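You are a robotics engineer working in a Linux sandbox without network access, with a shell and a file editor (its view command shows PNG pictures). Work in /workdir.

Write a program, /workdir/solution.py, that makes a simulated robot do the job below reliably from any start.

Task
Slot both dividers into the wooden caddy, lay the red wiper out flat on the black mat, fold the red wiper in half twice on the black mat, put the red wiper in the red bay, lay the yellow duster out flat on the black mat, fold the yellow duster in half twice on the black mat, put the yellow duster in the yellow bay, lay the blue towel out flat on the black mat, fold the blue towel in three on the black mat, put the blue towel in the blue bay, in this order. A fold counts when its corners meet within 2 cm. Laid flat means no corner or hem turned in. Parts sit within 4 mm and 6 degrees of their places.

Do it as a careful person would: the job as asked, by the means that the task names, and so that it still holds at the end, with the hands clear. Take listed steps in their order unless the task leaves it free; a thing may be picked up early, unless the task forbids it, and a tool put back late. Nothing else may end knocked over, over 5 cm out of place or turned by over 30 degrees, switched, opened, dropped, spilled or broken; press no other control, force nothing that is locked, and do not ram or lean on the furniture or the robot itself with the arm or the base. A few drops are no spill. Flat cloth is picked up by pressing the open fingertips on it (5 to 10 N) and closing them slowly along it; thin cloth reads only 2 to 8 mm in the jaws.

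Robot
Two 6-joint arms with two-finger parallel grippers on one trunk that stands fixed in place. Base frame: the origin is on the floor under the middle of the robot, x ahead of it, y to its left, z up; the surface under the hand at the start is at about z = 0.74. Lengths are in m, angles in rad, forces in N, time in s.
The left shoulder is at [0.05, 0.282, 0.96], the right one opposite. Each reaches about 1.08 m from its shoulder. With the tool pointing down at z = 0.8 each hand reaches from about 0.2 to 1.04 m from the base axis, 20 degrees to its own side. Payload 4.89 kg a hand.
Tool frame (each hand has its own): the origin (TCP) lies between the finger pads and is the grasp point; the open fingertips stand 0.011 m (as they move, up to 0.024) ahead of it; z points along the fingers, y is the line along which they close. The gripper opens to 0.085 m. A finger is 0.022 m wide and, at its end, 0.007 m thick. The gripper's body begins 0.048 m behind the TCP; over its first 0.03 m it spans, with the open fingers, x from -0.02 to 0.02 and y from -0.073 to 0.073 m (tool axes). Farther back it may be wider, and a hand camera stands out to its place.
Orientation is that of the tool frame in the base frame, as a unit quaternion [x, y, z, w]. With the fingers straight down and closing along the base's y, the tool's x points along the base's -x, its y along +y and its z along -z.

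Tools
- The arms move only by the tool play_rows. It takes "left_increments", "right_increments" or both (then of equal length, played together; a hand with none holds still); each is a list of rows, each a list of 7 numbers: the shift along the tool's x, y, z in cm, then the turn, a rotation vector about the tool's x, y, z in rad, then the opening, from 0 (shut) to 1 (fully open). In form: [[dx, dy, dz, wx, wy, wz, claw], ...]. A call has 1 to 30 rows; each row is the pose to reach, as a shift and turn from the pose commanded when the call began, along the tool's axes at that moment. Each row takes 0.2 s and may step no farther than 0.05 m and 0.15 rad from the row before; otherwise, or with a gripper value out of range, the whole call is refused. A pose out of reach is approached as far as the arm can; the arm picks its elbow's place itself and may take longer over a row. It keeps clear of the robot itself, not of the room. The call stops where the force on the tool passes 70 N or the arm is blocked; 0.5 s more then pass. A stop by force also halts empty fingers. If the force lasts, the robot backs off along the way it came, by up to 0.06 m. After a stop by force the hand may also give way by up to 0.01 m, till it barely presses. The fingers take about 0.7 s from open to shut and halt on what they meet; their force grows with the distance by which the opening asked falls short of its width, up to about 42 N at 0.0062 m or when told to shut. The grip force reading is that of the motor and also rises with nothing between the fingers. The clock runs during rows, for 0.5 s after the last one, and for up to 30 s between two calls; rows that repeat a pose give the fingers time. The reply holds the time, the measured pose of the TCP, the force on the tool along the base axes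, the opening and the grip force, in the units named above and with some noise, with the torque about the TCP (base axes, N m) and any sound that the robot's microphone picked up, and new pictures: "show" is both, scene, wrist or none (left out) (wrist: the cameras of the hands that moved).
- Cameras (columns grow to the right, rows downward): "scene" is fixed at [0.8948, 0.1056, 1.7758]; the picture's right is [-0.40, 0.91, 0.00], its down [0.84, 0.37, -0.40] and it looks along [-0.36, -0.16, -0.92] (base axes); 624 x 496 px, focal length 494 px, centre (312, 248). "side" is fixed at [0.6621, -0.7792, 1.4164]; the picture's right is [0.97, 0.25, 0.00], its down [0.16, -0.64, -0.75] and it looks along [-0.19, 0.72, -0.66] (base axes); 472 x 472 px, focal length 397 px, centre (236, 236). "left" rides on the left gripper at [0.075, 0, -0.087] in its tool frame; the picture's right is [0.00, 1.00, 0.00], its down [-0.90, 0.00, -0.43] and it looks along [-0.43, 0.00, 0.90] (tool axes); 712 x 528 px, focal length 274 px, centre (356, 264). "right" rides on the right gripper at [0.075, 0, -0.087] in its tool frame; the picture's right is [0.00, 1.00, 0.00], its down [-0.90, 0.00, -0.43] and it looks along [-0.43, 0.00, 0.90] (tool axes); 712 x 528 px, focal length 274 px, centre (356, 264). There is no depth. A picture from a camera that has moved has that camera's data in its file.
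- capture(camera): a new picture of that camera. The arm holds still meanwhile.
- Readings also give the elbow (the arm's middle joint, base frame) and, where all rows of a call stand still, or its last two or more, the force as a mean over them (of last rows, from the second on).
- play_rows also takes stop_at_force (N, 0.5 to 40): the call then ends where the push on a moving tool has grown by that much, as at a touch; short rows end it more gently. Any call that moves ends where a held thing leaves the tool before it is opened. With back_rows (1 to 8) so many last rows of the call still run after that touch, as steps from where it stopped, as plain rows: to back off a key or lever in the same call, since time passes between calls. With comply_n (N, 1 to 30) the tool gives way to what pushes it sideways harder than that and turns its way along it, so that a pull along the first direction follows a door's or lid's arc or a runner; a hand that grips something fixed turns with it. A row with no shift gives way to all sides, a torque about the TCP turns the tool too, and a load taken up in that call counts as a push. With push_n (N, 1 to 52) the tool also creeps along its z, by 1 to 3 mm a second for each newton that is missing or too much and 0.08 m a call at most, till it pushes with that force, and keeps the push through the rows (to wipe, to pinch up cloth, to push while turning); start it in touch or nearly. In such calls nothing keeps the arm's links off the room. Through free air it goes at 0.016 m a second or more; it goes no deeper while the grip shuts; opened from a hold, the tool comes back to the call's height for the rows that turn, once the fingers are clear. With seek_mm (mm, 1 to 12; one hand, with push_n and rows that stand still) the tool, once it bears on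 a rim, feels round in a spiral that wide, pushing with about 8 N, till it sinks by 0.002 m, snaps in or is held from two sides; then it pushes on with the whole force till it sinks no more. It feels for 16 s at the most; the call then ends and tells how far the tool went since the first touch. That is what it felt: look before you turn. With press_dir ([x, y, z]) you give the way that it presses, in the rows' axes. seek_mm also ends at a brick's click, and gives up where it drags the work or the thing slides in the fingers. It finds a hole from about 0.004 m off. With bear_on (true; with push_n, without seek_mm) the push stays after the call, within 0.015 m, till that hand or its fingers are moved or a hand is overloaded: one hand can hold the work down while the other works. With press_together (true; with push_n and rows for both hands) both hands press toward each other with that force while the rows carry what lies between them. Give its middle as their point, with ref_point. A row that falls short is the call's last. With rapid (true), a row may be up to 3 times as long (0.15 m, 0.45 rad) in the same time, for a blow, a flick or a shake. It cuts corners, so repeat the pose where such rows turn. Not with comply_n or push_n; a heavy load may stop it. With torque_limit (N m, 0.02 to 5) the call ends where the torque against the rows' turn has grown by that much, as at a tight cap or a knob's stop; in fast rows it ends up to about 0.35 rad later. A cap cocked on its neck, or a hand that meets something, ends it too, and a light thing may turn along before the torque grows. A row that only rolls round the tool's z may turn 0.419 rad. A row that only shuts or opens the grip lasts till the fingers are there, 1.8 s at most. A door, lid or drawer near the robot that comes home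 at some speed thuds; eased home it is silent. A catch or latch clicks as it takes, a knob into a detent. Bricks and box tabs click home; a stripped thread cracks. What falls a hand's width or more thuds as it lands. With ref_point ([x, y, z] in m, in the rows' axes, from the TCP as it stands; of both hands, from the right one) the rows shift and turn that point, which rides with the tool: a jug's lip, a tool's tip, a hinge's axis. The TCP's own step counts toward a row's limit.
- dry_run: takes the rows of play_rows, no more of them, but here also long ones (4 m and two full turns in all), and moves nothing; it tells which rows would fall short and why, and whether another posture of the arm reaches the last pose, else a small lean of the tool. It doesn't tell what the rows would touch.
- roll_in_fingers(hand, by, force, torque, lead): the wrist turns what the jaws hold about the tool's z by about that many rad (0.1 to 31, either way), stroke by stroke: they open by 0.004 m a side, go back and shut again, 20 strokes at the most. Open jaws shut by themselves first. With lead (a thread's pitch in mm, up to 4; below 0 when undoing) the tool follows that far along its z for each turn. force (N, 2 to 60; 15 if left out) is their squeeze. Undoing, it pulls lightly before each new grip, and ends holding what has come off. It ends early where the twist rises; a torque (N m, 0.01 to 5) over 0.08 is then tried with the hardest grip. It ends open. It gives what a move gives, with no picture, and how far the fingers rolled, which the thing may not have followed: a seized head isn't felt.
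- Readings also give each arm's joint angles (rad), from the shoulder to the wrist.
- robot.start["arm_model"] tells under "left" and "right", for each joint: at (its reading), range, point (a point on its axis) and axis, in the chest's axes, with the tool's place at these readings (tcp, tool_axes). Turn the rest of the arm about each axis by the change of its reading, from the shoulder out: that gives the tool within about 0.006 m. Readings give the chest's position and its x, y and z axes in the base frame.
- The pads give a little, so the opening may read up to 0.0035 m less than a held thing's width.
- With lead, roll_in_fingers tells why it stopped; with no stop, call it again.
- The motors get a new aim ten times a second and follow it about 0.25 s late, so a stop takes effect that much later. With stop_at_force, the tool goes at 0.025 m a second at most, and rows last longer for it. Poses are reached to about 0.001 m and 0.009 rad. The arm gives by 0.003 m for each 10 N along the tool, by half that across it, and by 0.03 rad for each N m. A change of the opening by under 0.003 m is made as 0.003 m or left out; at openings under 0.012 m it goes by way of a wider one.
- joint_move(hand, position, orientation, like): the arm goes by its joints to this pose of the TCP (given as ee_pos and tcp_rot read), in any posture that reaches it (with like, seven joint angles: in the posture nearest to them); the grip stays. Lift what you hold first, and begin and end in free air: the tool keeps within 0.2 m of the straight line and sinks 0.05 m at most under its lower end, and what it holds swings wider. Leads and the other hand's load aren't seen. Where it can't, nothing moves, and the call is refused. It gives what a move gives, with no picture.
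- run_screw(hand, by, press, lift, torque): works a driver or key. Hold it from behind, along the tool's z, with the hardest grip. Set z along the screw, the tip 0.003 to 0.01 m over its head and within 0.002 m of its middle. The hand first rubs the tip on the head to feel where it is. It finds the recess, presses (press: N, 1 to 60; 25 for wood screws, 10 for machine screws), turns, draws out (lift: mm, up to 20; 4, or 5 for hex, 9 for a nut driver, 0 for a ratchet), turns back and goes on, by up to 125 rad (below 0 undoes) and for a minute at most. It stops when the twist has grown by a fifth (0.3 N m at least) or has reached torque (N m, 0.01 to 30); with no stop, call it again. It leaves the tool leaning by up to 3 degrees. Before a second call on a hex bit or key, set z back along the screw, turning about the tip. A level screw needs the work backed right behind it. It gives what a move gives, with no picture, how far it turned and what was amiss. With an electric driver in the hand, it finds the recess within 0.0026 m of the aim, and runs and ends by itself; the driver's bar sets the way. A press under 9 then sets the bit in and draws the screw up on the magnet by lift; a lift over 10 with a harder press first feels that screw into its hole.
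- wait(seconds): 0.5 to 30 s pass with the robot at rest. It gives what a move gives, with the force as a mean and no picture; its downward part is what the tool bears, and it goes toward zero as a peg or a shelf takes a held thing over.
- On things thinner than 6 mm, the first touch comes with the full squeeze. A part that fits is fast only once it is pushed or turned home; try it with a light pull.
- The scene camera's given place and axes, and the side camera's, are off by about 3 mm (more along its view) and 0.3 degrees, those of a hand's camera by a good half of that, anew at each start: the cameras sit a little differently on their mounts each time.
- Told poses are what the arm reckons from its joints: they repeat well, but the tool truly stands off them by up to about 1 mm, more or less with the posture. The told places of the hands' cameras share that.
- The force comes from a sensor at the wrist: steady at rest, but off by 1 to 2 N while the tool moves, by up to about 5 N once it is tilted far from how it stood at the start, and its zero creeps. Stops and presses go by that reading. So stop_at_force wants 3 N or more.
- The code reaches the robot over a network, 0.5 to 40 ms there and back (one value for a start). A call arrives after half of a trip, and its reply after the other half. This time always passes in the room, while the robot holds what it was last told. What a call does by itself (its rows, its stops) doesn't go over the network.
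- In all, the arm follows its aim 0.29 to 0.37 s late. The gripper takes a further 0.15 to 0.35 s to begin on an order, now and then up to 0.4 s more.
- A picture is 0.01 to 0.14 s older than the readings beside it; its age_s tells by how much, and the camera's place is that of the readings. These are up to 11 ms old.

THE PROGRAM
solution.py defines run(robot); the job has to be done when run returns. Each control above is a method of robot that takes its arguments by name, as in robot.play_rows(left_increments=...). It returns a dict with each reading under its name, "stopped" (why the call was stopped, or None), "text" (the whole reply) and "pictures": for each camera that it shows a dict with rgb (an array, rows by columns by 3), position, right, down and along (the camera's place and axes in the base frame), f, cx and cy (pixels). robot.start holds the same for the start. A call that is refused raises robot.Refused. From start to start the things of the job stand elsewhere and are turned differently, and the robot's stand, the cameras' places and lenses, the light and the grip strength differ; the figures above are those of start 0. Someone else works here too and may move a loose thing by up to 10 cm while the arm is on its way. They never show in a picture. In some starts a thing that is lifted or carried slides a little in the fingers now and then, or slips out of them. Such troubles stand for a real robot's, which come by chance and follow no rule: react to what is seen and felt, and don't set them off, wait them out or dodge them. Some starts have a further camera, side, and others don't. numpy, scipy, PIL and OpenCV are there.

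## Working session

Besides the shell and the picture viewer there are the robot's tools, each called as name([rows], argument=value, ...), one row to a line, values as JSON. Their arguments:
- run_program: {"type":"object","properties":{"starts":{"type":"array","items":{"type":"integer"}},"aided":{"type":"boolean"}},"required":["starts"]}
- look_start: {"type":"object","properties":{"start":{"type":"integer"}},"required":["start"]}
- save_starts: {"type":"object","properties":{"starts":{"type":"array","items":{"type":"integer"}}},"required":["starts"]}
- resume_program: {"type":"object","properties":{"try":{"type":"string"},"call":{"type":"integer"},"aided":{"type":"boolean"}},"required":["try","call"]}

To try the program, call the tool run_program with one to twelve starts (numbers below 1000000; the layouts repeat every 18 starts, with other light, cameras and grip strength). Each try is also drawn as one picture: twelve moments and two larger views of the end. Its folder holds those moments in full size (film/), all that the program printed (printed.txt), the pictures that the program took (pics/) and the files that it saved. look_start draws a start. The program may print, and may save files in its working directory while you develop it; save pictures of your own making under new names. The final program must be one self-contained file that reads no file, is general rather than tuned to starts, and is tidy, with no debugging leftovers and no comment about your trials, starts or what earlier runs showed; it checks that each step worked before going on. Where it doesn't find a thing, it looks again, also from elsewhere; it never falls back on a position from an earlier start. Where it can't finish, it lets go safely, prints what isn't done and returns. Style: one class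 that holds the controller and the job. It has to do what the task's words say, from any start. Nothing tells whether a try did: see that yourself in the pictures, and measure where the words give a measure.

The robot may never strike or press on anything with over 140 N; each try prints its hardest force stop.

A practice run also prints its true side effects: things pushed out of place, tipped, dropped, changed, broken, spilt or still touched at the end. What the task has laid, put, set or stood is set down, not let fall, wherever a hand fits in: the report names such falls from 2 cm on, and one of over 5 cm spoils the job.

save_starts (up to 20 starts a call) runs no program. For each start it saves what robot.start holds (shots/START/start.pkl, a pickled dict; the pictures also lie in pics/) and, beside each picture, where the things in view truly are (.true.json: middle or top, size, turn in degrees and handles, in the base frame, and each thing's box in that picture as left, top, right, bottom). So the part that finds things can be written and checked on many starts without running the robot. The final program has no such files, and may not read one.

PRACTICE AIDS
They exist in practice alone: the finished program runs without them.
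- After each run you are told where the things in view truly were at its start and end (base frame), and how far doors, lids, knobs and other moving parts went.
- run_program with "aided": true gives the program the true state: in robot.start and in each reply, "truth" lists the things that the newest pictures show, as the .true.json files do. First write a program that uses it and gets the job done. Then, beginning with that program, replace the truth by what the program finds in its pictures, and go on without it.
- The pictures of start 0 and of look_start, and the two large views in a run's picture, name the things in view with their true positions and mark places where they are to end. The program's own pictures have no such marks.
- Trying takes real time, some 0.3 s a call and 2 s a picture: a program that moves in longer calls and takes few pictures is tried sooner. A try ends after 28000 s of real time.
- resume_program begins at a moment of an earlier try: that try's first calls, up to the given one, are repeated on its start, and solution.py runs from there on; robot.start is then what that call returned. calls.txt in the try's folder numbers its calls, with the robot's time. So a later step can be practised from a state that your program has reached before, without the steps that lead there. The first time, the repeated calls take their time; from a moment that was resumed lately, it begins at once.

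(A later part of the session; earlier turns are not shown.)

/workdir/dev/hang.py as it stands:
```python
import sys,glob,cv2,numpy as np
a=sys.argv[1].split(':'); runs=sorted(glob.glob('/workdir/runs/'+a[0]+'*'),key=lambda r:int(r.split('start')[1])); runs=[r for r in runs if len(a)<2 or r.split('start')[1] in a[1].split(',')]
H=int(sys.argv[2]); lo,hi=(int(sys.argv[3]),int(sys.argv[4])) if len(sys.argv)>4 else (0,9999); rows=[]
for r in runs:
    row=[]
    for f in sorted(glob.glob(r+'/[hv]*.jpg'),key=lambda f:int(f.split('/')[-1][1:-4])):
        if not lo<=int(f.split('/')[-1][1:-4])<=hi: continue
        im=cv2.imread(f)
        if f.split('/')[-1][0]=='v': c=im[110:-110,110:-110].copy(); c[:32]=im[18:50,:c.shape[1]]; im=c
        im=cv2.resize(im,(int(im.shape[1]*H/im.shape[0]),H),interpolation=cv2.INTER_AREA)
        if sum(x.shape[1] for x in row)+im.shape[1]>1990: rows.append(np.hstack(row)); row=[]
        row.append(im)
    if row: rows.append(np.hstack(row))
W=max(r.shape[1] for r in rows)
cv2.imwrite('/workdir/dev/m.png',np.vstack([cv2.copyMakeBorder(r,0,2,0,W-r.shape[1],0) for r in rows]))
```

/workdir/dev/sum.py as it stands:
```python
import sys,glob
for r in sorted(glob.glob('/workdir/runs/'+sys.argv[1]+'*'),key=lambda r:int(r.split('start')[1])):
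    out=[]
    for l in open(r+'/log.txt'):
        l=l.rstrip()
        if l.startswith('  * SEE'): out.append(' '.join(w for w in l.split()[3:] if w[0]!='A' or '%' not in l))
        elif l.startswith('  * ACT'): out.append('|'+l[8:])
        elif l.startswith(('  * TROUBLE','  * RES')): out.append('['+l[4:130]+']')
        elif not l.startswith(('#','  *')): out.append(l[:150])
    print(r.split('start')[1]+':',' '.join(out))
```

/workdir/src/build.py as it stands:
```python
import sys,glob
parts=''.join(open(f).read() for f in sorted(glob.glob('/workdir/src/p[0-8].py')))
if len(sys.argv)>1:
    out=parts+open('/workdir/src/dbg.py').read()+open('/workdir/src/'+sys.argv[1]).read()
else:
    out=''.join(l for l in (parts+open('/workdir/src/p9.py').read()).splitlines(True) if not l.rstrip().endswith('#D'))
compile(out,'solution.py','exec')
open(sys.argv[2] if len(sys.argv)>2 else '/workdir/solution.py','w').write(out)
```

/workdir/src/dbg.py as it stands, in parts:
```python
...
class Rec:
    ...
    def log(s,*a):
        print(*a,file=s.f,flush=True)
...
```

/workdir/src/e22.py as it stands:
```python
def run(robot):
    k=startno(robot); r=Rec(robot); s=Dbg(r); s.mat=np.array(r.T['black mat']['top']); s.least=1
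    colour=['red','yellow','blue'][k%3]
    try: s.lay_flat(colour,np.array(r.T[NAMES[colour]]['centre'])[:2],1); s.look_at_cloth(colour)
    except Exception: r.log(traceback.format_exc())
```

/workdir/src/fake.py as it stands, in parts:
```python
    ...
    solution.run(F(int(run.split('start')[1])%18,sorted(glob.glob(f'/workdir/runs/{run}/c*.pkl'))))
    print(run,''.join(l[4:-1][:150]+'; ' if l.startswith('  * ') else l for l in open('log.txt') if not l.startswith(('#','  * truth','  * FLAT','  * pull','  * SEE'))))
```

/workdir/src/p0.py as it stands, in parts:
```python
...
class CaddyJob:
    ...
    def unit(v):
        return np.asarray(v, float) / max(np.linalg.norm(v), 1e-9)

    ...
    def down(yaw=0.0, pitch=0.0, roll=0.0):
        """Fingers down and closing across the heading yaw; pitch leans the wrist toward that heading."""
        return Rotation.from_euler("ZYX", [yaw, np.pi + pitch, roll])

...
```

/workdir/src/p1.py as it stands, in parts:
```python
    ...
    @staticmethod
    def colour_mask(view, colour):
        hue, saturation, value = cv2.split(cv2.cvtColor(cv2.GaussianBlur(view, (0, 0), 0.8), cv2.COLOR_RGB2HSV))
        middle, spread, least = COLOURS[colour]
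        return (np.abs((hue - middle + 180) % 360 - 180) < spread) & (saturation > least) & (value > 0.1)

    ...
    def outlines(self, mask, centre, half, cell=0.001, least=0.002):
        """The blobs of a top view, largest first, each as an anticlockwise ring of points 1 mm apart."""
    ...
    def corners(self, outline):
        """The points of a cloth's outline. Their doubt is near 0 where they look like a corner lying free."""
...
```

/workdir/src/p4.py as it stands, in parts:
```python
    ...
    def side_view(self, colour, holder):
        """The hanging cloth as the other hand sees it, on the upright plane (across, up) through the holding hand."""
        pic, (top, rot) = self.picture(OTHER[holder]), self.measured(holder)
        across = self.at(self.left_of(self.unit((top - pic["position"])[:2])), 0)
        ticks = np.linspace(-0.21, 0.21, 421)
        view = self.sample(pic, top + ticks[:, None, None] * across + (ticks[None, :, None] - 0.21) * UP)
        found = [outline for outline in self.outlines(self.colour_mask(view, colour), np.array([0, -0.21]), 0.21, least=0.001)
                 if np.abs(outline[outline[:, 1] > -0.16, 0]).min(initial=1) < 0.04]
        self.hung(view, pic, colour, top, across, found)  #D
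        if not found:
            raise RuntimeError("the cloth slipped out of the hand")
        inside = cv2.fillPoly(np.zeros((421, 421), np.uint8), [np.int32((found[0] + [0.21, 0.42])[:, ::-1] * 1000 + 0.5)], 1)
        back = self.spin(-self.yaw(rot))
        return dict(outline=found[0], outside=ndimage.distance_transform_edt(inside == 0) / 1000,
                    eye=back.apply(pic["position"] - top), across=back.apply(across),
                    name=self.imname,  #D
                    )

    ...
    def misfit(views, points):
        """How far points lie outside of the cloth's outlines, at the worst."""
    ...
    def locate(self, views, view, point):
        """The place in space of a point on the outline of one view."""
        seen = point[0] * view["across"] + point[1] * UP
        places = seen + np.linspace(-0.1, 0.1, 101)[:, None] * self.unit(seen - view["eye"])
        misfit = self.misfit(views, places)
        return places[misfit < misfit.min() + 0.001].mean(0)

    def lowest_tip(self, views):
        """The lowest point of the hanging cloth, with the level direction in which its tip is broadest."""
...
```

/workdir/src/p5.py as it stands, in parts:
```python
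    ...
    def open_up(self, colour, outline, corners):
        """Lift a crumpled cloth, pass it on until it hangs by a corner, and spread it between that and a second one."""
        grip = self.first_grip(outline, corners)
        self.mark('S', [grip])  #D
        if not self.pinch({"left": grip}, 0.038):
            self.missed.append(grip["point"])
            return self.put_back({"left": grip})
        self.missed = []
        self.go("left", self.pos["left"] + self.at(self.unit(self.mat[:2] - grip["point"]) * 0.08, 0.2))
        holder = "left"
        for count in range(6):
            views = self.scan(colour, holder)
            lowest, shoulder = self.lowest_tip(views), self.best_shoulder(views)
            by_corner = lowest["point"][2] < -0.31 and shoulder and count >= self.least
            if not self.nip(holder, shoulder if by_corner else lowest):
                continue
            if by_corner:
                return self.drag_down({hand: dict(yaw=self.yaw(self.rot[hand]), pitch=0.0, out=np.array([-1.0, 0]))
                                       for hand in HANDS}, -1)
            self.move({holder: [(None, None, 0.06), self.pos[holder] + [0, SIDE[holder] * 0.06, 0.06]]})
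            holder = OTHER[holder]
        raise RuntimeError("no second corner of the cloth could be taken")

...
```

```bash
cd /workdir && python3 - <<'EOF'
p=open('src/fake.py').read()
a=p.index("    print(run,")
p=p[:a]+'''    L=open('log.txt').read().split('\\n'); print(run,'; '.join(l[4:60] for l in L if l.startswith(('  * ACT','  * TROUBLE')))[:400]); print('\\n'.join(l for l in L if l and not l.startswith(('#','  * ')))[-700:])
'''
open('src/fake.py','w').write(p)
import pickle
print(pickle.load(open('/workdir/shots/0/start.pkl','rb'))['arm_model']['left']['range'])
EOF
sed -i 's/for count in range(6)/for count in range(4)/' src/p5.py; python3 src/build.py e22.py
```

```text
[[-2.96706, 2.96706], [-1.65806, 1.95477], [0.0, 0.0], [0.03491, 2.86234], [-1.15192, 4.76475], [-2.96706, 2.96706], [-3.05433, 3.05433]]
```

run_program(starts=[0,1,2,3,4,5], aided=true)

```text
start 0: the program ran to its end; ended at 82 s after 56 calls; force stops 0; side effects: none; picture: runs/022_start0/film.png
truly, at the start (base frame, m): long divider middle [0.747, -0.226, 0.772], turned -93.0 degrees; short divider middle [0.707, -0.224, 0.772], turned -93.0 degrees; red wiper middle [0.679, 0.157, 0.757], its own corners [[0.66, 0.254, 0.741], [0.626, 0.16, 0.741], [0.69, 0.133, 0.756], [0.663, 0.202, 0.76]], 22% lying open; black mat top [0.412, 0.125, 0.744], turned -90.0 degrees; red bay top [0.372, -0.155, 0.746], turned -90.0 degrees; yellow duster middle [0.84, 0.041, 0.757], its own corners [[0.856, 0.148, 0.744], [0.843, 0.069, 0.741], [0.777, -0.064, 0.741], [0.908, 0.047, 0.741]], 27% lying open; yellow bay top [0.562, -0.155, 0.746], turned -90.0 degrees; blue towel middle [0.606, 0.414, 0.757], its own corners [[0.647, 0.501, 0.741], [0.653, 0.398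, 0.741], [0.601, 0.326, 0.741], [0.5, 0.364, 0.741]], 27% lying open; blue bay top [0.467, -0.31, 0.746], turned -90.0 degrees; wooden caddy middle [0.467, -0.225, 0.762], turned -90.0 degrees; divider rest middle [0.727, -0.225, 0.752], turned -93.0 degrees; red scrap tray middle [0.627, 0.565, 0.756], turned -90.0 degrees
truly, at the end (base frame, m): long divider middle [0.747, -0.226, 0.772], turned -93.0 degrees; short divider middle [0.707, -0.224, 0.772], turned -93.0 degrees; red wiper middle [0.382, 0.11, 0.748], its own corners [[0.536, 0.183, 0.746], [0.44, -0.048, 0.754], [0.35, 0.03, 0.75], [0.343, 0.257, 0.778]], 76% lying open; black mat top [0.412, 0.125, 0.744], turned -90.0 degrees; red bay top [0.372, -0.156, 0.746], turned -90.0 degrees; yellow duster middle [0.84, 0.041, 0.757], its own corners [[0.856, 0.148, 0.744], [0.843, 0.069, 0.741], [0.777, -0.064, 0.741], [0.908, 0.047, 0.741]], 27% lying open; yellow bay top [0.562, -0.156, 0.746], turned -90.0 degrees; blue towel middle [0.606, 0.414, 0.757], its own corners [[0.647, 0.501, 0.741], [0.653, 0.398, 0.741], [0.601, 0.326, 0.741], [0.5, 0.364, 0.741]], 27% lying open; blue bay top [0.467, -0.311, 0.746], turned -90.0 degrees; wooden caddy middle [0.467, -0.225, 0.762], turned -90.0 degrees; divider rest middle [0.727, -0.225, 0.752], turned -93.0 degrees; short stitching lock middle [0.622, -0.54, 0.748], turned -96.0 degrees

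start 1: the program ran to its end; ended at 79 s after 56 calls; force stops 0; side effects: none; picture: runs/022_start1/film.png
truly, at the start (base frame, m): long divider middle [0.806, -0.235, 0.772], turned -95.0 degrees; short divider middle [0.766, -0.232, 0.772], turned -95.0 degrees; red wiper middle [0.73, -0.007, 0.757], its own corners [[0.682, 0.086, 0.741], [0.691, -0.011, 0.741], [0.792, -0.046, 0.741], [0.757, 0.059, 0.741]], 25% lying open; black mat top [0.462, 0.025, 0.744], turned -90.0 degrees; red bay top [0.422, -0.255, 0.746], turned -90.0 degrees; yellow duster middle [0.959, 0.036, 0.754], its own corners [[0.949, 0.148, 0.745], [0.959, 0.052, 0.741], [0.945, -0.09, 0.741], [1.03, 0.049, 0.741]], 26% lying open; yellow bay top [0.612, -0.255, 0.746], turned -90.0 degrees; blue towel middle [0.72, 0.284, 0.754], its own corners [[0.732, 0.382, 0.741], [0.773, 0.289, 0.741], [0.73, 0.195, 0.741], [0.595, 0.231, 0.741]], 33% lying open; blue bay top [0.517, -0.41, 0.746], turned -90.0 degrees; wooden caddy middle [0.517, -0.325, 0.762], turned -90.0 degrees; divider rest middle [0.786, -0.234, 0.752], turned -95.0 degrees
truly, at the end (base frame, m): long divider middle [0.806, -0.235, 0.772], turned -95.0 degrees; short divider middle [0.766, -0.232, 0.772], turned -95.0 degrees; red wiper middle [0.73, -0.007, 0.756], its own corners [[0.682, 0.086, 0.741], [0.691, -0.011, 0.741], [0.792, -0.046, 0.741], [0.757, 0.059, 0.741]], 25% lying open; black mat top [0.462, 0.025, 0.744], turned -90.0 degrees; red bay top [0.422, -0.255, 0.746], turned -90.0 degrees; yellow duster middle [0.442, 0.017, 0.747], its own corners [[0.39, -0.078, 0.754], [0.529, -0.121, 0.745], [0.588, 0.117, 0.745], [0.398, 0.137, 0.755]], 79% lying open; yellow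 bay top [0.612, -0.256, 0.746], turned -90.0 degrees; blue towel middle [0.72, 0.284, 0.754], its own corners [[0.732, 0.382, 0.741], [0.773, 0.289, 0.741], [0.73, 0.195, 0.741], [0.595, 0.231, 0.741]], 33% lying open; blue bay top [0.517, -0.41, 0.746], turned -90.0 degrees; wooden caddy middle [0.517, -0.325, 0.762], turned -90.0 degrees; divider rest middle [0.786, -0.234, 0.752], turned -95.0 degrees; short stitching lock middle [0.672, -0.64, 0.748], turned -96.0 degrees

start 2: the program ran to its end; ended at 128 s after 96 calls; force stops 0; side effects: none; picture: runs/022_start2/film.png
truly, at the start (base frame, m): long divider middle [0.865, -0.258, 0.772], turned -88.0 degrees; short divider middle [0.825, -0.259, 0.772], turned -88.0 degrees; red wiper middle [0.769, 0.092, 0.758], its own corners [[0.74, 0.187, 0.756], [0.711, 0.093, 0.741], [0.817, 0.056, 0.741], [0.773, 0.172, 0.741]], 27% lying open; black mat top [0.512, 0.075, 0.744], turned -90.0 degrees; red bay top [0.472, -0.205, 0.746], turned -90.0 degrees; yellow duster middle [0.967, 0.114, 0.754], its own corners [[0.963, 0.228, 0.741], [0.952, 0.137, 0.74], [0.959, -0.035, 0.741], [0.984, 0.149, 0.75]], 25% lying open; yellow bay top [0.662, -0.205, 0.746], turned -90.0 degrees; blue towel middle [0.684, 0.349, 0.756], its own corners [[0.716, 0.425, 0.741], [0.714, 0.32, 0.741], [0.681, 0.248, 0.741], [0.562, 0.387, 0.742]], 35% lying open; blue bay top [0.567, -0.36, 0.746], turned -90.0 degrees; wooden caddy middle [0.567, -0.275, 0.762], turned -90.0 degrees; red scrap tray middle [0.727, 0.515, 0.756], turned -90.0 degrees; divider rest middle [0.845, -0.259, 0.752], turned -88.0 degrees; blue impeller middle [0.677, 0.64, 0.758], turned -78.0 degrees
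truly, at the end (base frame, m): long divider middle [0.865, -0.258, 0.772], turned -88.0 degrees; short divider middle [0.825, -0.259, 0.772], turned -88.0 degrees; red wiper middle [0.769, 0.092, 0.758], its own corners [[0.74, 0.187, 0.756], [0.711, 0.093, 0.741], [0.817, 0.056, 0.741], [0.773, 0.172, 0.741]], 27% lying open; black mat top [0.512, 0.075, 0.744], turned -90.0 degrees; red bay top [0.472, -0.205, 0.746], turned -90.0 degrees; yellow duster middle [0.967, 0.114, 0.754], its own corners [[0.963, 0.228, 0.741], [0.952, 0.137, 0.74], [0.959, -0.035, 0.741], [0.984, 0.149, 0.75]], 25% lying open; yellow bay top [0.662, -0.205, 0.746], turned -90.0 degrees; blue towel middle [0.554, 0.087, 0.755], its own corners [[0.487, 0.037, 0.756], [0.611, 0.156, 0.747], [0.51, -0.023, 0.745], [0.517, 0.051, 0.771]], 30% lying open; blue bay top [0.567, -0.36, 0.746], turned -90.0 degrees; wooden caddy middle [0.567, -0.275, 0.762], turned -90.0 degrees; divider rest middle [0.845, -0.259, 0.752], turned -88.0 degrees; short stitching lock middle [0.722, -0.59, 0.748], turned -96.0 degrees

start 3: the program ran to its end; ended at 130 s after 100 calls; force stops 0; side effects: none; picture: runs/022_start3/film.png
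truly, at the start (base frame, m): long divider middle [0.759, -0.328, 0.772], turned -72.0 degrees; short divider middle [0.721, -0.34, 0.772], turned -72.0 degrees; red wiper middle [0.678, 0.01, 0.754], its own corners [[0.61, 0.095, 0.741], [0.616, 0.013, 0.741], [0.701, -0.025, 0.741], [0.677, 0.074, 0.745]], 30% lying open; black mat top [0.412, 0.025, 0.744], turned -90.0 degrees; red bay top [0.372, -0.255, 0.746], turned -90.0 degrees; yellow duster middle [0.821, 0.035, 0.753], its own corners [[0.815, 0.149, 0.743], [0.803, 0.058, 0.74], [0.768, -0.093, 0.741], [0.904, 0.06, 0.741]], 32% lying open; yellow bay top [0.562, -0.255, 0.746], turned -90.0 degrees; blue towel middle [0.629, 0.283, 0.758], its own corners [[0.653, 0.384, 0.741], [0.683, 0.272, 0.741], [0.654, 0.191, 0.741], [0.504, 0.235, 0.741]], 33% lying open; blue bay top [0.467, -0.41, 0.746], turned -90.0 degrees; wooden caddy middle [0.467, -0.325, 0.762], turned -90.0 degrees; divider rest middle [0.74, -0.334, 0.752], turned -72.0 degrees; red scrap tray middle [0.627, 0.465, 0.756], turned -90.0 degrees
truly, at the end (base frame, m): long divider middle [0.759, -0.328, 0.772], turned -72.0 degrees; short divider middle [0.721, -0.34, 0.772], turned -72.0 degrees; red wiper middle [0.424, -0.023, 0.759], its own corners [[0.481, -0.039, 0.785], [0.439, 0.031, 0.745], [0.505, -0.002, 0.748], [0.393, 0.025, 0.745]], 20% lying open; black mat top [0.412, 0.025, 0.744], turned -90.0 degrees; red bay top [0.372, -0.255, 0.746], turned -90.0 degrees; yellow duster middle [0.821, 0.035, 0.753], its own corners [[0.815, 0.149, 0.743], [0.803, 0.058, 0.74], [0.768, -0.093, 0.741], [0.904, 0.06, 0.741]], 32% lying open; yellow bay top [0.562, -0.255, 0.746], turned -90.0 degrees; blue towel middle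 [0.629, 0.283, 0.758], its own corners [[0.653, 0.384, 0.741], [0.683, 0.272, 0.741], [0.654, 0.191, 0.741], [0.504, 0.235, 0.741]], 33% lying open; blue bay top [0.467, -0.41, 0.746], turned -90.0 degrees; wooden caddy middle [0.467, -0.325, 0.762], turned -90.0 degrees; divider rest middle [0.74, -0.334, 0.752], turned -72.0 degrees; short stitching lock middle [0.622, -0.64, 0.748], turned -96.0 degrees

start 4: the program ran to its end; ended at 80 s after 55 calls; force stops 0; side effects: none; picture: runs/022_start4/film.png
truly, at the start (base frame, m): long divider middle [0.807, -0.296, 0.772], turned -84.0 degrees; short divider middle [0.767, -0.3, 0.772], turned -84.0 degrees; red wiper middle [0.713, 0.046, 0.756], its own corners [[0.658, 0.137, 0.741], [0.666, 0.048, 0.741], [0.756, 0.022, 0.741], [0.737, 0.111, 0.743]], 22% lying open; black mat top [0.462, 0.025, 0.744], turned -90.0 degrees; red bay top [0.422, -0.255, 0.746], turned -90.0 degrees; yellow duster middle [0.926, 0.032, 0.754], its own corners [[0.902, 0.147, 0.741], [0.901, 0.059, 0.741], [0.915, -0.089, 0.741], [1.004, 0.055, 0.741]], 30% lying open; yellow bay top [0.612, -0.255, 0.746], turned -90.0 degrees; blue towel middle [0.677, 0.297, 0.757], its own corners [[0.746, 0.383, 0.741], [0.731, 0.27, 0.741], [0.674, 0.212, 0.741], [0.557, 0.255, 0.741]], 30% lying open; blue bay top [0.517, -0.41, 0.746], turned -90.0 degrees; divider rest middle [0.787, -0.298, 0.752], turned -84.0 degrees; wooden caddy middle [0.517, -0.325, 0.762], turned -90.0 degrees; short stitching lock middle [0.672, -0.64, 0.748], turned -96.0 degrees; long stitching lock middle [0.802, -0.64, 0.748], turned -87.0 degrees; long stitching lock middle [0.672, -0.69, 0.748], turned -90.0 degrees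; medium stitching lock middle [0.802, -0.69, 0.748], turned -93.0 degrees
truly, at the end (base frame, m): long divider middle [0.807, -0.296, 0.772], turned -84.0 degrees; short divider middle [0.767, -0.3, 0.772], turned -84.0 degrees; red wiper middle [0.713, 0.046, 0.756], its own corners [[0.658, 0.136, 0.741], [0.666, 0.048, 0.741], [0.756, 0.022, 0.741], [0.737, 0.111, 0.743]], 22% lying open; black mat top [0.462, 0.025, 0.744], turned -90.0 degrees; red bay top [0.422, -0.255, 0.746], turned -90.0 degrees; yellow duster middle [0.418, 0.039, 0.747], its own corners [[0.541, 0.142, 0.745], [0.504, -0.107, 0.75], [0.41, -0.066, 0.745], [0.409, 0.133, 0.75]], 68% lying open; yellow bay top [0.612, -0.255, 0.746], turned -90.0 degrees; blue towel middle [0.677, 0.297, 0.757], its own corners [[0.746, 0.383, 0.741], [0.731, 0.27, 0.741], [0.674, 0.212, 0.741], [0.557, 0.255, 0.741]], 30% lying open; blue bay top [0.517, -0.41, 0.746], turned -90.0 degrees; wooden caddy middle [0.517, -0.325, 0.762], turned -90.0 degrees; divider rest middle [0.787, -0.298, 0.752], turned -84.0 degrees; short stitching lock middle [0.672, -0.64, 0.748], turned -96.0 degrees

start 5: the program ran to its end; ended at 136 s after 97 calls; force stops 0; side effects: none; picture: runs/022_start5/film.png
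truly, at the start (base frame, m): long divider middle [0.761, -0.22, 0.772], turned -88.0 degrees; short divider middle [0.721, -0.221, 0.772], turned -88.0 degrees; red wiper middle [0.653, 0.142, 0.754], its own corners [[0.596, 0.221, 0.741], [0.612, 0.161, 0.741], [0.692, 0.138, 0.763], [0.605, 0.202, 0.748]], 25% lying open; black mat top [0.412, 0.125, 0.744], turned -90.0 degrees; red bay top [0.372, -0.155, 0.746], turned -90.0 degrees; yellow duster middle [0.87, 0.131, 0.754], its own corners [[0.867, 0.245, 0.743], [0.844, 0.157, 0.74], [0.877, -0.004, 0.741], [0.867, 0.17, 0.76]], 21% lying open; yellow bay top [0.562, -0.155, 0.746], turned -90.0 degrees; blue towel middle [0.619, 0.416, 0.759], its own corners [[0.63, 0.484, 0.744], [0.669, 0.4, 0.741], [0.603, 0.33, 0.741], [0.506, 0.376, 0.741]], 27% lying open; blue bay top [0.467, -0.31, 0.746], turned -90.0 degrees; divider rest middle [0.741, -0.221, 0.752], turned -88.0 degrees; wooden caddy middle [0.467, -0.225, 0.762], turned -90.0 degrees; red scrap tray middle [0.627, 0.565, 0.756], turned -90.0 degrees
truly, at the end (base frame, m): long divider middle [0.761, -0.22, 0.772], turned -88.0 degrees; short divider middle [0.721, -0.221, 0.772], turned -88.0 degrees; red wiper middle [0.653, 0.142, 0.754], its own corners [[0.596, 0.221, 0.741], [0.612, 0.161, 0.741], [0.692, 0.138, 0.763], [0.605, 0.202, 0.748]], 25% lying open; black mat top [0.412, 0.125, 0.744], turned -90.0 degrees; red bay top [0.372, -0.155, 0.746], turned -90.0 degrees; yellow duster middle [0.87, 0.131, 0.754], its own corners [[0.867, 0.245, 0.743], [0.844, 0.157, 0.74], [0.877, -0.004, 0.741], [0.867, 0.17, 0.76]], 21% lying open; yellow bay top [0.562, -0.155, 0.746], turned -90.0 degrees; blue towel middle [0.42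, 0.09, 0.759], its own corners [[0.439, 0.142, 0.746], [0.377, 0.133, 0.748], [0.369, 0.126, 0.746], [0.469, 0.001, 0.745]], 24% lying open; blue bay top [0.467, -0.31, 0.746], turned -90.0 degrees; wooden caddy middle [0.467, -0.225, 0.762], turned -90.0 degrees; divider rest middle [0.741, -0.221, 0.752], turned -88.0 degrees; short stitching lock middle [0.622, -0.54, 0.748], turned -96.0 degrees
```

```bash
cd /workdir && python3 dev/sum.py 022 && python3 dev/hang.py 022:0,1,2 250
```

```text
0: 22% |S o5.2 |Lo180 [RES 1 [13, -5, 19]] n2.4 d200 F2 |Sh239 [RES 3 [18, 8, -14]] n1.6 d241 F2 76%
1: 26% |S o2.0 |Lo347 [RES 0 [14, 11, -4]] n1.6 d340 F2 |Sh240 [RES 3 [-2, -7, -8]] n1.6 d222 F2 79%
2: 35% |S o2.7 |Lo324 [RES 1 [-10, -2, -40]] n0.0 d361 F1? |Sh242 [RES 2 [63, -69, -2]] n0.0 d284 F0? |Sh221 [RES 2 [69, -21, -26]] n0.0 d263 F0? |Sh230 [RES 2 [84, -18, -14]] [TROUBLE no second corner of the cloth could be taken] n0.0 d272 F0? ! 30%
3: 30% |S o3.8 |Lo283 [RES 2 [3, 2, -5]] n1.8 d272 F2 |Lo311 [RES 0 [-9, -8, -9]] n1.8 d299 F2 |Lo299 [RES 2 [-20, -23, -15]] n2.1 d333 F3 |Lo312 [RES 0 [4, 15, -7]] [TROUBLE no second corner of the cloth could be taken] n1.8 d323 F2 ! 20%
4: 30% |S o1.9 |Lo288 [RES 1 [0, -5, -2]] n1.6 d325 F3? |Sh221 [RES 0 [54, 41, -10]] n1.9 d190 F2 68%
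5: 27% |S o2.7 |Lo344 [RES 1 [-12, -12, -7]] n1.7 d344 F2 |Sh218 [RES 2 [-5, 9, 3]] n1.3 d258 F0? |Sh247 [RES 2 [63, 26, 22]] n0.0 d288 F0? |Sh220 [RES 2 [23, -32, 3]] [TROUBLE no second corner of the cloth could be taken] n0.0 d261 F0? ! 24%
```

View /workdir/dev/m.png

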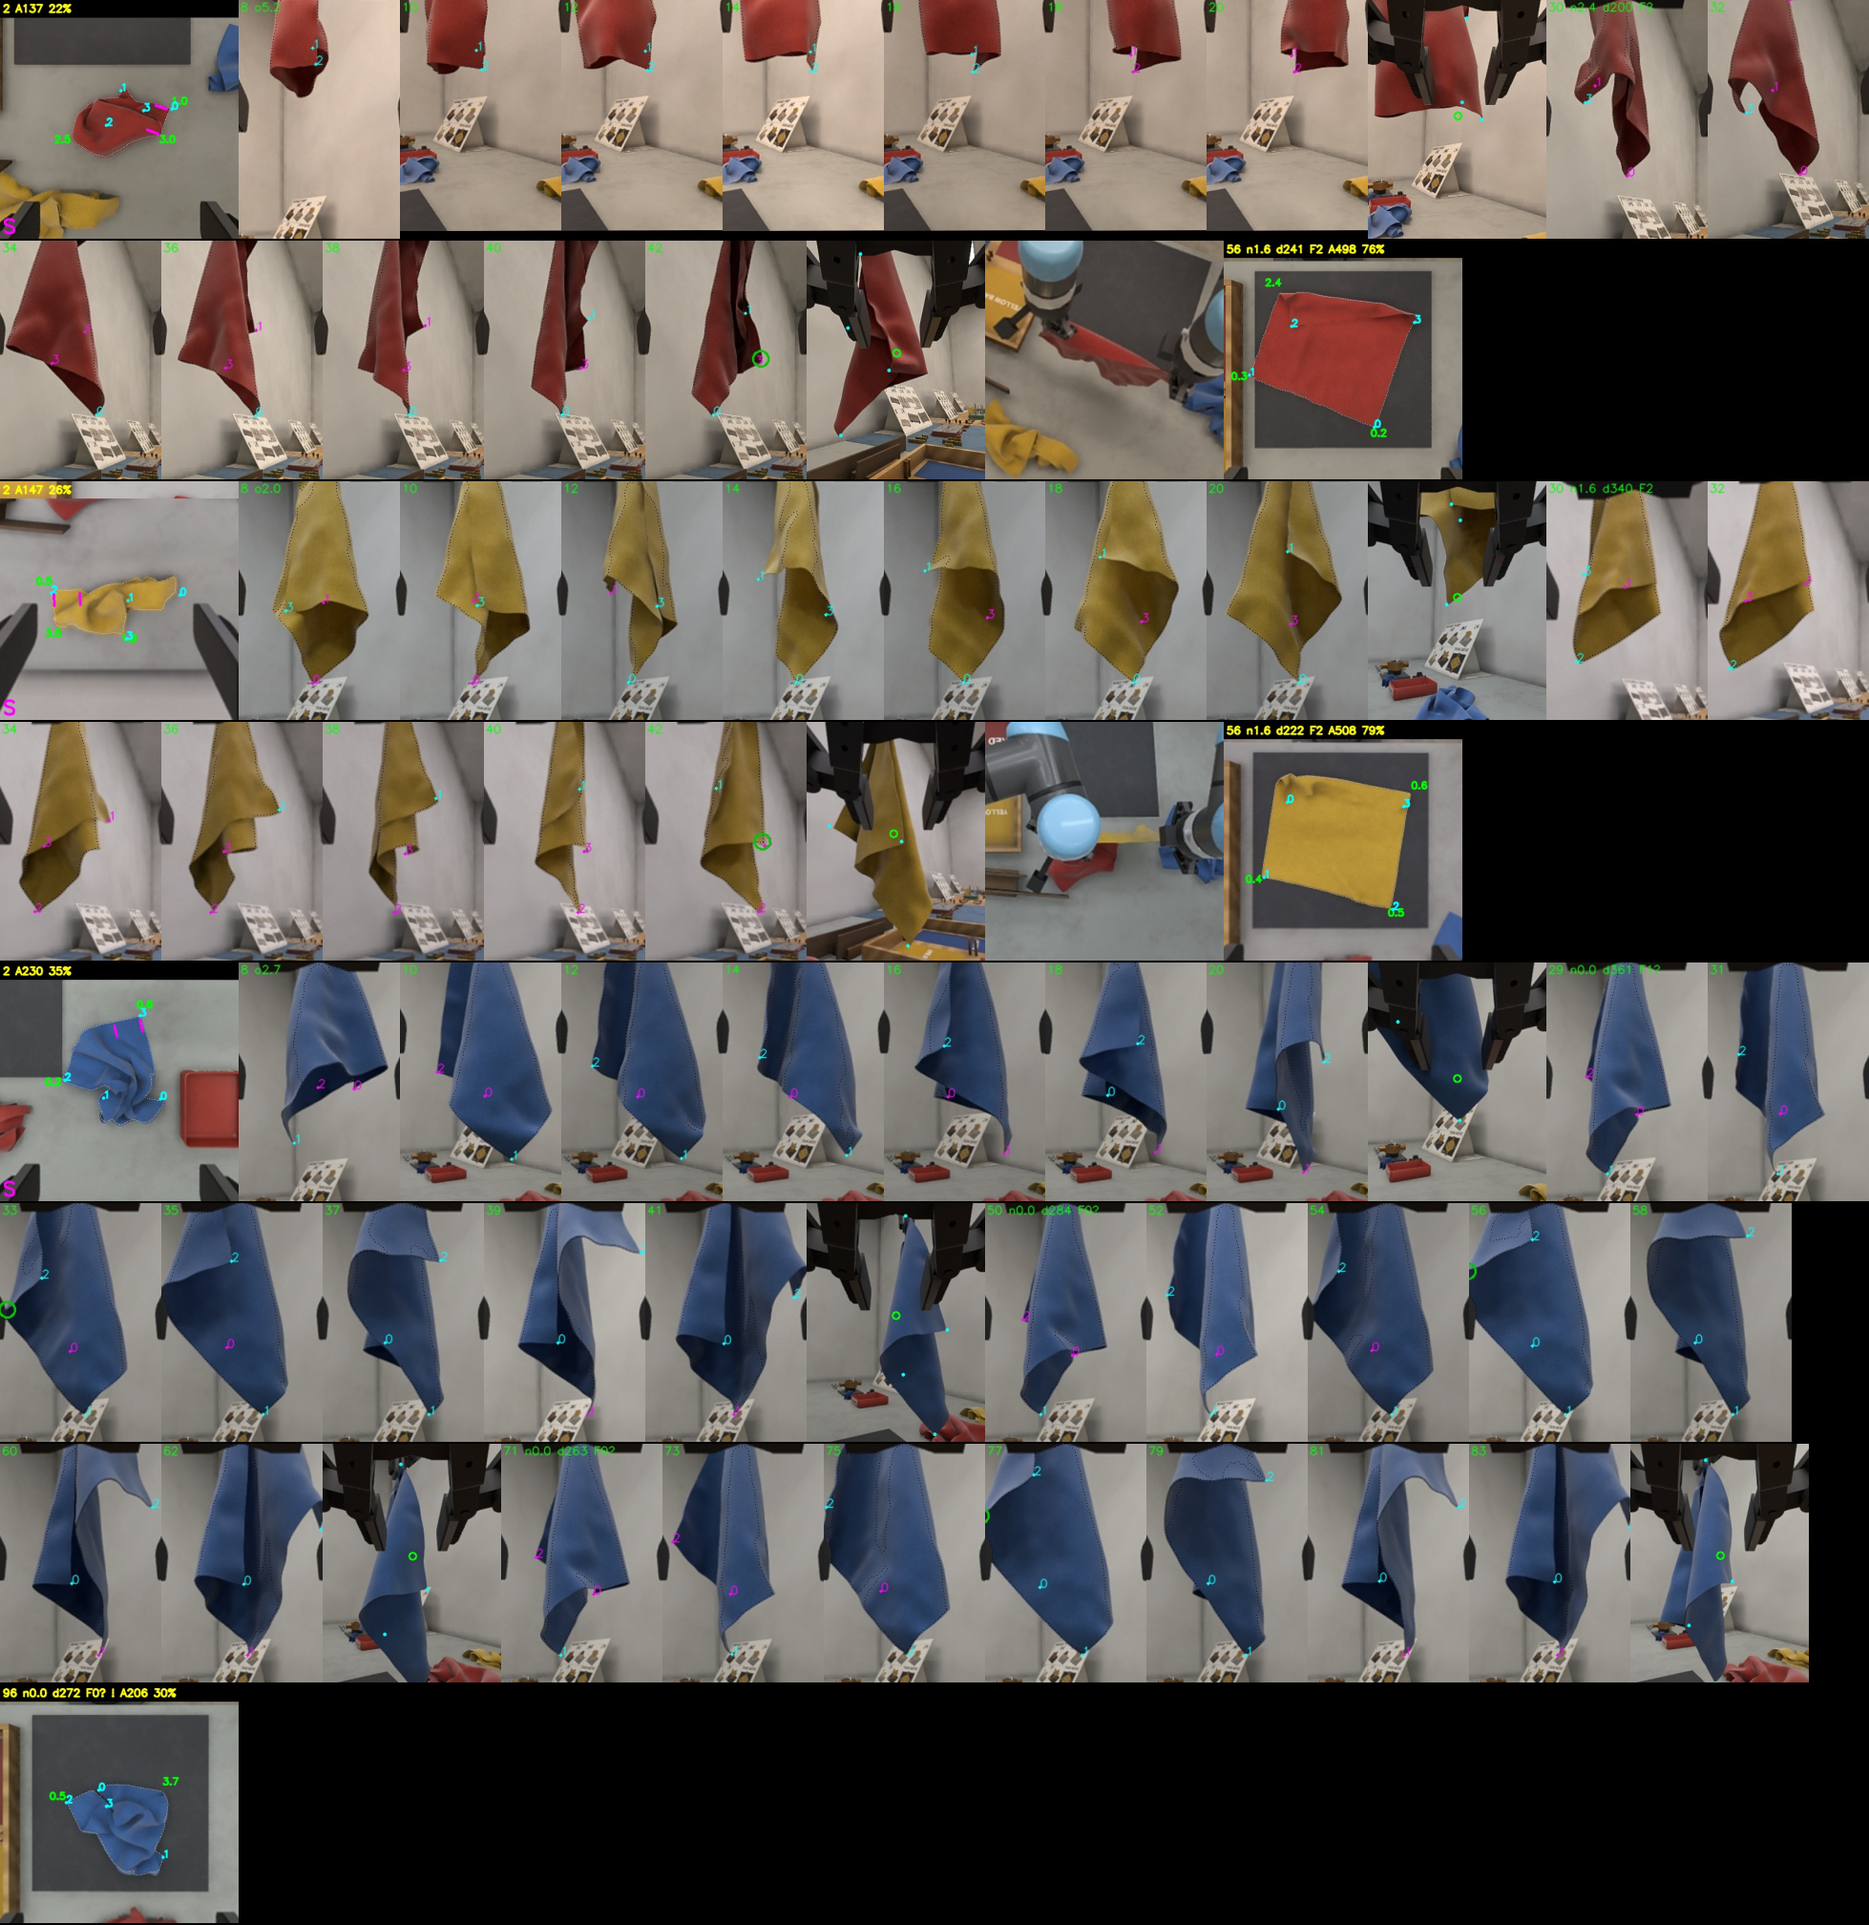

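```bash
cd /workdir && cat > dev/steady.py <<'EOF'
import sys,glob,re,ast,numpy as np
from scipy.spatial.transform import Rotation as R
for r in sorted(glob.glob('/workdir/runs/'+sys.argv[1]+'*')):
    grp=[]
    for l in open(r+'/log.txt'):
        if l.startswith('  * HANG'):
            m=re.match(r'  \* HANG (\[.*?\]) (\S+) (\S+) (.*)',l); top=np.array(ast.literal_eval(m[1])); yaw=float(m[2] if top[1]>0 else m[3])
            grp.append(R.from_rotvec([0,0,-yaw]).apply(np.array(ast.literal_eval(m[4]))-top))
        elif l.startswith('  * ACT') and grp:
            g=np.array(grp); e=np.linalg.norm(g-np.median(g,0),axis=2).max(1); print(r[-6:],np.round(e*1000).astype(int),np.round(np.linalg.norm(np.median(g,0),axis=1)*1000).astype(int),l[8:-1]); grp=[]
EOF
python3 dev/steady.py 022; grep -m14 -A0 '^#' runs/022_start1/log.txt | cut -c1-170; python3 - <<'EOF'
import pickle,cv2,numpy as np,glob
ims=[]
for f in ['022_start2/c039_right','022_start5/c034_left','022_start0/c040_left','022_start1/c014_right']:
    f=glob.glob('/workdir/runs/'+f[:15]+'*.pkl')[0]
    im=cv2.imdecode(pickle.load(open(f,'rb'))['pic']['rgb'],1)[::-1,::-1].astype(np.float32)/255
    hsv=cv2.cvtColor(cv2.GaussianBlur(im,(0,0),.8),cv2.COLOR_RGB2HSV)
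    g=np.median(im[(hsv[...,1]<.3)&(hsv[...,2]>.3)],0); print(g)
    hsv=cv2.cvtColor(cv2.GaussianBlur(im/g*g.mean(),(0,0),.8),cv2.COLOR_RGB2HSV)
    S=cv2.applyColorMap((np.floor(hsv[...,1]*10)*25).astype(np.uint8),cv2.COLORMAP_JET)
    ims.append(np.vstack([(im[...,::-1]*255).astype(np.uint8)[:420,180:530],S[:420,180:530]]))
cv2.imwrite('/workdir/dev/m.png',np.hstack(ims))
EOF
```

```text
start0 [3 5 2 1 2 4 5] [ 43 160 183  32] Lo180
start0 [26 12  2  2  1  1  3] [318 196  70 247] Sh239
start1 [36 15  6  7  3  3  6] [352 227  48 267] Lo347
start1 [20 12  5  3  1  3  5] [ 25 212 342 248] Sh240
start2 [41 14  4  2  7 11 56] [262 343 237  35] Lo324
start2 [26 10  7  3 10 33 19] [279 365 230  36] Sh242
start2 [42 19 15  4  5  9 14] [279 365 230  35] Sh221
start2 [32 35 16  6 15 17 12] [278 365 232  35] Sh230
start3 [19 16  4  2  4  7  9] [ 37 125 286 177] Lo283
start3 [30 14 10  5  4  0  1] [317 220  23 182] Lo311
start3 [16 10  6  5  3  1  2] [ 23 184 313 225] Lo299
start3 [35 25  6  2  1  3  4] [316 181  32 232] Lo312
start4 [14 12 10  4  3  3  5] [200 291 225  55] Lo288
start4 [60 17 13  5  6  3  7] [227 315 223  51] Sh221
start5 [18  3  8 19 12  6  6] [257 348 214  42] Lo344
start5 [9 9 5 3 5 8 9] [228  18 207 330] Sh218
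start5 [14 17 14 22  5 24  3] [234  14 213 333] Sh247
start5 [7 7 3 4 3 1 1] [236  13 215 336] Sh220
#1 2.1  | L [0.819,0.0355,1.0] F[0.0,-0.2,-0.1] o85.1 | R [0.4918,-0.3546,1.0137] F[0.6,0.2,-0.2] o85.1
#2 2.1 capture{'camera': 'left'}
--
#3 4.3  | L [0.9422,-0.0611,0.7715] F[-0.3,1.9,-0.8] o37.6
#4 11.8 {'push_n': 6} | L [0.9484,-0.0613,0.7686] F[-1.5,2.5,7.6] o2.0
#5 12.7  | L [0.9482,-0.061,0.7824] F[-0.2,2.1,-2.0] o2.0
#6 14.3  | L [0.8692,-0.0471,0.9823] F[-0.1,1.7,-1.7] o2.0
#7 17.6 {'rapid': True} | L [0.6002,0.0304,1.291] F[-0.1,0.0,-0.2] o2.0 | R [0.5225,-0.1052,0.9799] F[2.6,-1.9,1.1] o85.1
#8 17.6 capture{'camera': 'right'}
--
#9 19.0 {'rapid': True} | L [0.6006,0.0303,1.2909] F[-0.1,-0.3,-0.2] o2.0
#10 19.0 capture{'camera': 'right'}
--
#11 20.3 {'rapid': True} | L [0.6006,0.0305,1.2907] F[-0.1,0.6,0.0] o2.0
#12 20.3 capture{'camera': 'right'}
--
#13 21.6 {'rapid': True} | L [0.6007,0.0304,1.2906] F[-0.3,0.4,0.1] o2.0
#14 21.6 capture{'camera': 'right'}
[0.6509804  0.63529414 0.6117647 ]
[0.6        0.5921569  0.57254905]
[0.62352943 0.58431375 0.53333336]
[0.5921569  0.59607846 0.59607846]
```

View /workdir/dev/m.png

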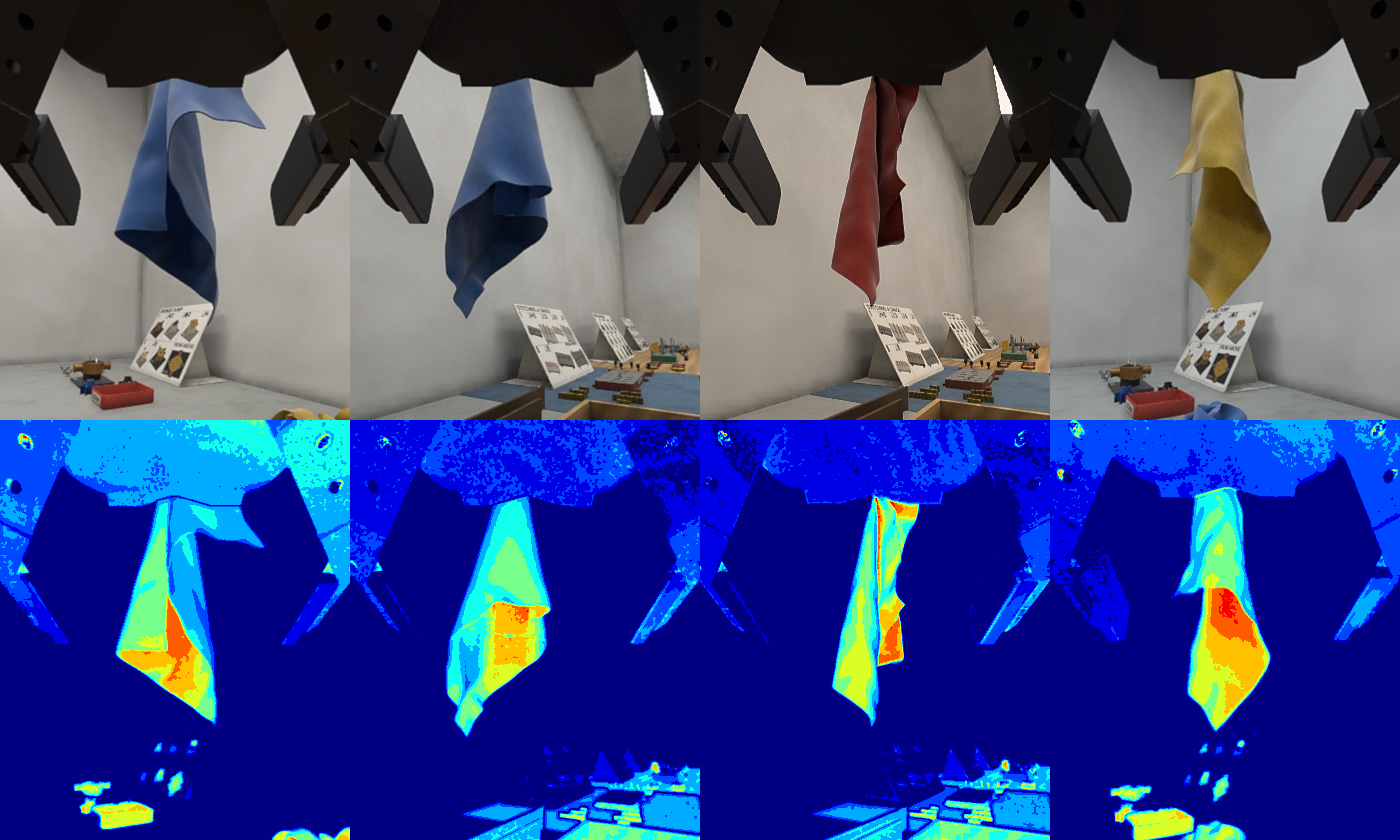

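```bash
cd /workdir && python3 - <<'EOF'
p=open('src/p1.py').read()
p=p.replace('''    def colour_mask(view, colour):
''','''    def colour_mask(view, colour, pale=0.0):
''').replace("(saturation > least) & (value > 0.1)","(saturation > least - pale) & (value * saturation > 0.04)")
open('src/p1.py','w').write(p)
p=open('src/p4.py').read()
p=p.replace('''        found = [outline for outline in self.outlines(self.colour_mask(view, colour), np.array([0, -0.21]), 0.21, least=0.001)
''','''        wall = view[view.min(2) > np.maximum(0.2, 0.72 * view.max(2))]
        cast = np.median(wall, axis=0) / np.median(wall) if len(wall) else 1
        mask = self.colour_mask(view / cast, colour, pale=0.2)
        found = [outline for outline in self.outlines(mask, np.array([0, -0.21]), 0.21, least=0.001)
''')
open('src/p4.py','w').write(p)
EOF
cat > dev/scans.py <<'EOF'
# rebuild the scans of runs offline: scans(run) -> (colour, views, true corners in cloth frame)
import sys,glob,re,ast,os,pickle,cv2,numpy as np
sys.path.insert(0,'/workdir'); import solution as S
from scipy.spatial.transform import Rotation as R
class J(S.CaddyJob):
    def __init__(s): s.tag=''
    def hung(s,*a): pass
    def note(s,*a): pass
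    def picture(s,c): return s.pic
    def measured(s,h): return s.top,s.down(s.yw)
j=J()
def scans(pat):
    for r in sorted(glob.glob('/workdir/runs/'+pat+'*')):
        grp=[]
        for l in open(r+'/log.txt'):
            if 'capture' in l and l[0]=='#': n=int(l[1:].split()[0])
            if l.startswith('  * SEE'): colour=l.split()[2]
            if l.startswith('  * HANG'):
                m=re.match(r'  \* HANG (\[.*?\]) (\S+) (\S+) (.*)',l); top=np.array(ast.literal_eval(m[1])); yaw=float(m[2] if top[1]>0 else m[3])
                grp.append((n,top,yaw,R.from_rotvec([0,0,-yaw]).apply(np.array(ast.literal_eval(m[4]))-top)))
            elif l.startswith('  * ACT') and grp:
                views=[]
                for n_,j.top,j.yw,T in grp[-6:]:
                    j.pic=pickle.load(open(glob.glob(f'{r}/c{n_:03d}_*.pkl')[0],'rb'))['pic']; j.pic['rgb']=cv2.imdecode(j.pic['rgb'],1); j.imname=n_
                    views.append(j.side_view(colour,'left'))
                if len(grp)>=6: yield r.split('/')[-1],colour,views,np.median([g[3] for g in grp],0)
                grp=[]
if __name__=='__main__':
  for r,colour,views,T in scans(sys.argv[1]):
    lo=j.lowest_tip(views); side=T[np.argsort(np.linalg.norm(T,axis=1))[1:3]]
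    if np.linalg.norm(lo['point'])<0.29: continue
    rows=[]
    for v in views:
        for c in j.corners(v['outline']):
            o=-j.unit(sum(c['sides'])); p=j.locate(views,v,c['point']); d=np.linalg.norm(p)
            if abs(o[0])<0.3 or o[1]>0.3 or not 0.16<d<0.31: continue
            out=v['across']*np.sign(o[0]); ac=p+S.UP*0.01-out*0.015+np.linspace(-.04,.04,81)[:,None]*np.cross(S.UP,out)
            rows.append((int(d*1000),v['name'],int(c['angle']),int(np.sum(j.misfit(views,ac)<0.002)),int(1000*np.linalg.norm(side-p,axis=1).min())))
    print(r[-2:],colour[0],int(1000*np.linalg.norm(T-lo['point'],axis=1).min()),' '.join(f'{d}/{a}/{b}:{e}' for d,n,a,b,e in sorted(rows)[:9]))
EOF
python3 src/build.py e22.py; python3 dev/scans.py 022
```

```text
t0 r 2 194/155/52:8 197/111/42:4 200/164/55:16 232/152/41:50 241/104/22:14 243/153/65:27 243/95/30:12 244/8/0:10 254/87/35:68
t1 y 7 206/115/69:39 218/59/47:15 231/147/45:46 251/93/41:60 256/127/34:69 257/103/26:59 275/99/50:94 276/121/77:43 283/130/62:87
t1 y 3 211/93/38:4 213/68/24:3 216/74/33:9 244/105/70:27 244/113/43:8 252/92/62:54 256/97/50:58 258/110/52:62 261/128/46:70
t2 b 5 211/118/62:29 233/105/10:11 233/105/31:15 235/110/58:44 236/104/46:52 236/134/56:49 263/104/54:27 266/93/38:34 277/124/42:56
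t2 b 8 173/77/21:81 212/46/0:35 251/125/0:64 253/126/49:66 256/134/40:80 279/110/51:53 285/99/80:31 292/104/81:60
t2 b 10 195/74/13:39 219/34/0:21 241/159/39:81 245/127/37:84 246/142/0:59 257/145/40:87 279/108/34:57 284/108/81:28 289/116/81:57
t2 b 8 206/61/13:37 230/151/40:31 231/119/39:28 238/24/0:7 246/128/48:73 258/148/39:85 268/148/26:69 281/107/44:53 287/139/75:23
t3 r 9 175/142/57:24 180/107/37:4 181/96/38:8 182/151/60:20 209/132/67:39 214/147/74:63 219/91/32:3 220/178/74:26 220/94/51:9
t3 r 17 165/169/66:30 179/95/43:4 182/80/40:7 185/126/53:10 214/171/73:20 220/79/54:9 222/126/52:48 226/122/71:30 228/123/62:66
t3 r 14 165/145/47:22 175/113/39:10 176/90/43:7 182/92/32:6 229/90/71:41 229/55/61:13 236/80/63:34 241/94/67:67 246/120/51:75
t4 y 15 166/176/78:57 221/178/65:10 222/106/16:58 222/177/62:4 230/94/16:61 232/99/55:73 237/123/48:26 241/135/42:21 241/152/62:18
t5 b 11 208/168/81:15 228/70/56:36 234/144/61:58 236/80/39:69 246/94/39:78 259/150/43:64 266/110/79:48 290/122/41:88 291/117/7:100
t5 b 3 203/158/73:25 232/89/54:55 235/146/48:57 236/121/53:57 241/107/81:37 248/119/68:74 250/121/43:86 251/135/29:91
t5 b 11 208/162/68:22 215/148/68:33 225/139/77:47 239/126/72:31 241/120/80:34 244/155/74:44 247/117/0:69 252/116/0:66 297/127/28:103
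t5 b 3 220/90/68:32 244/122/81:30 246/117/42:60 246/125/61:28 246/168/65:31 250/118/34:64 250/129/40:64 297/136/70:98 301/156/73:87
```

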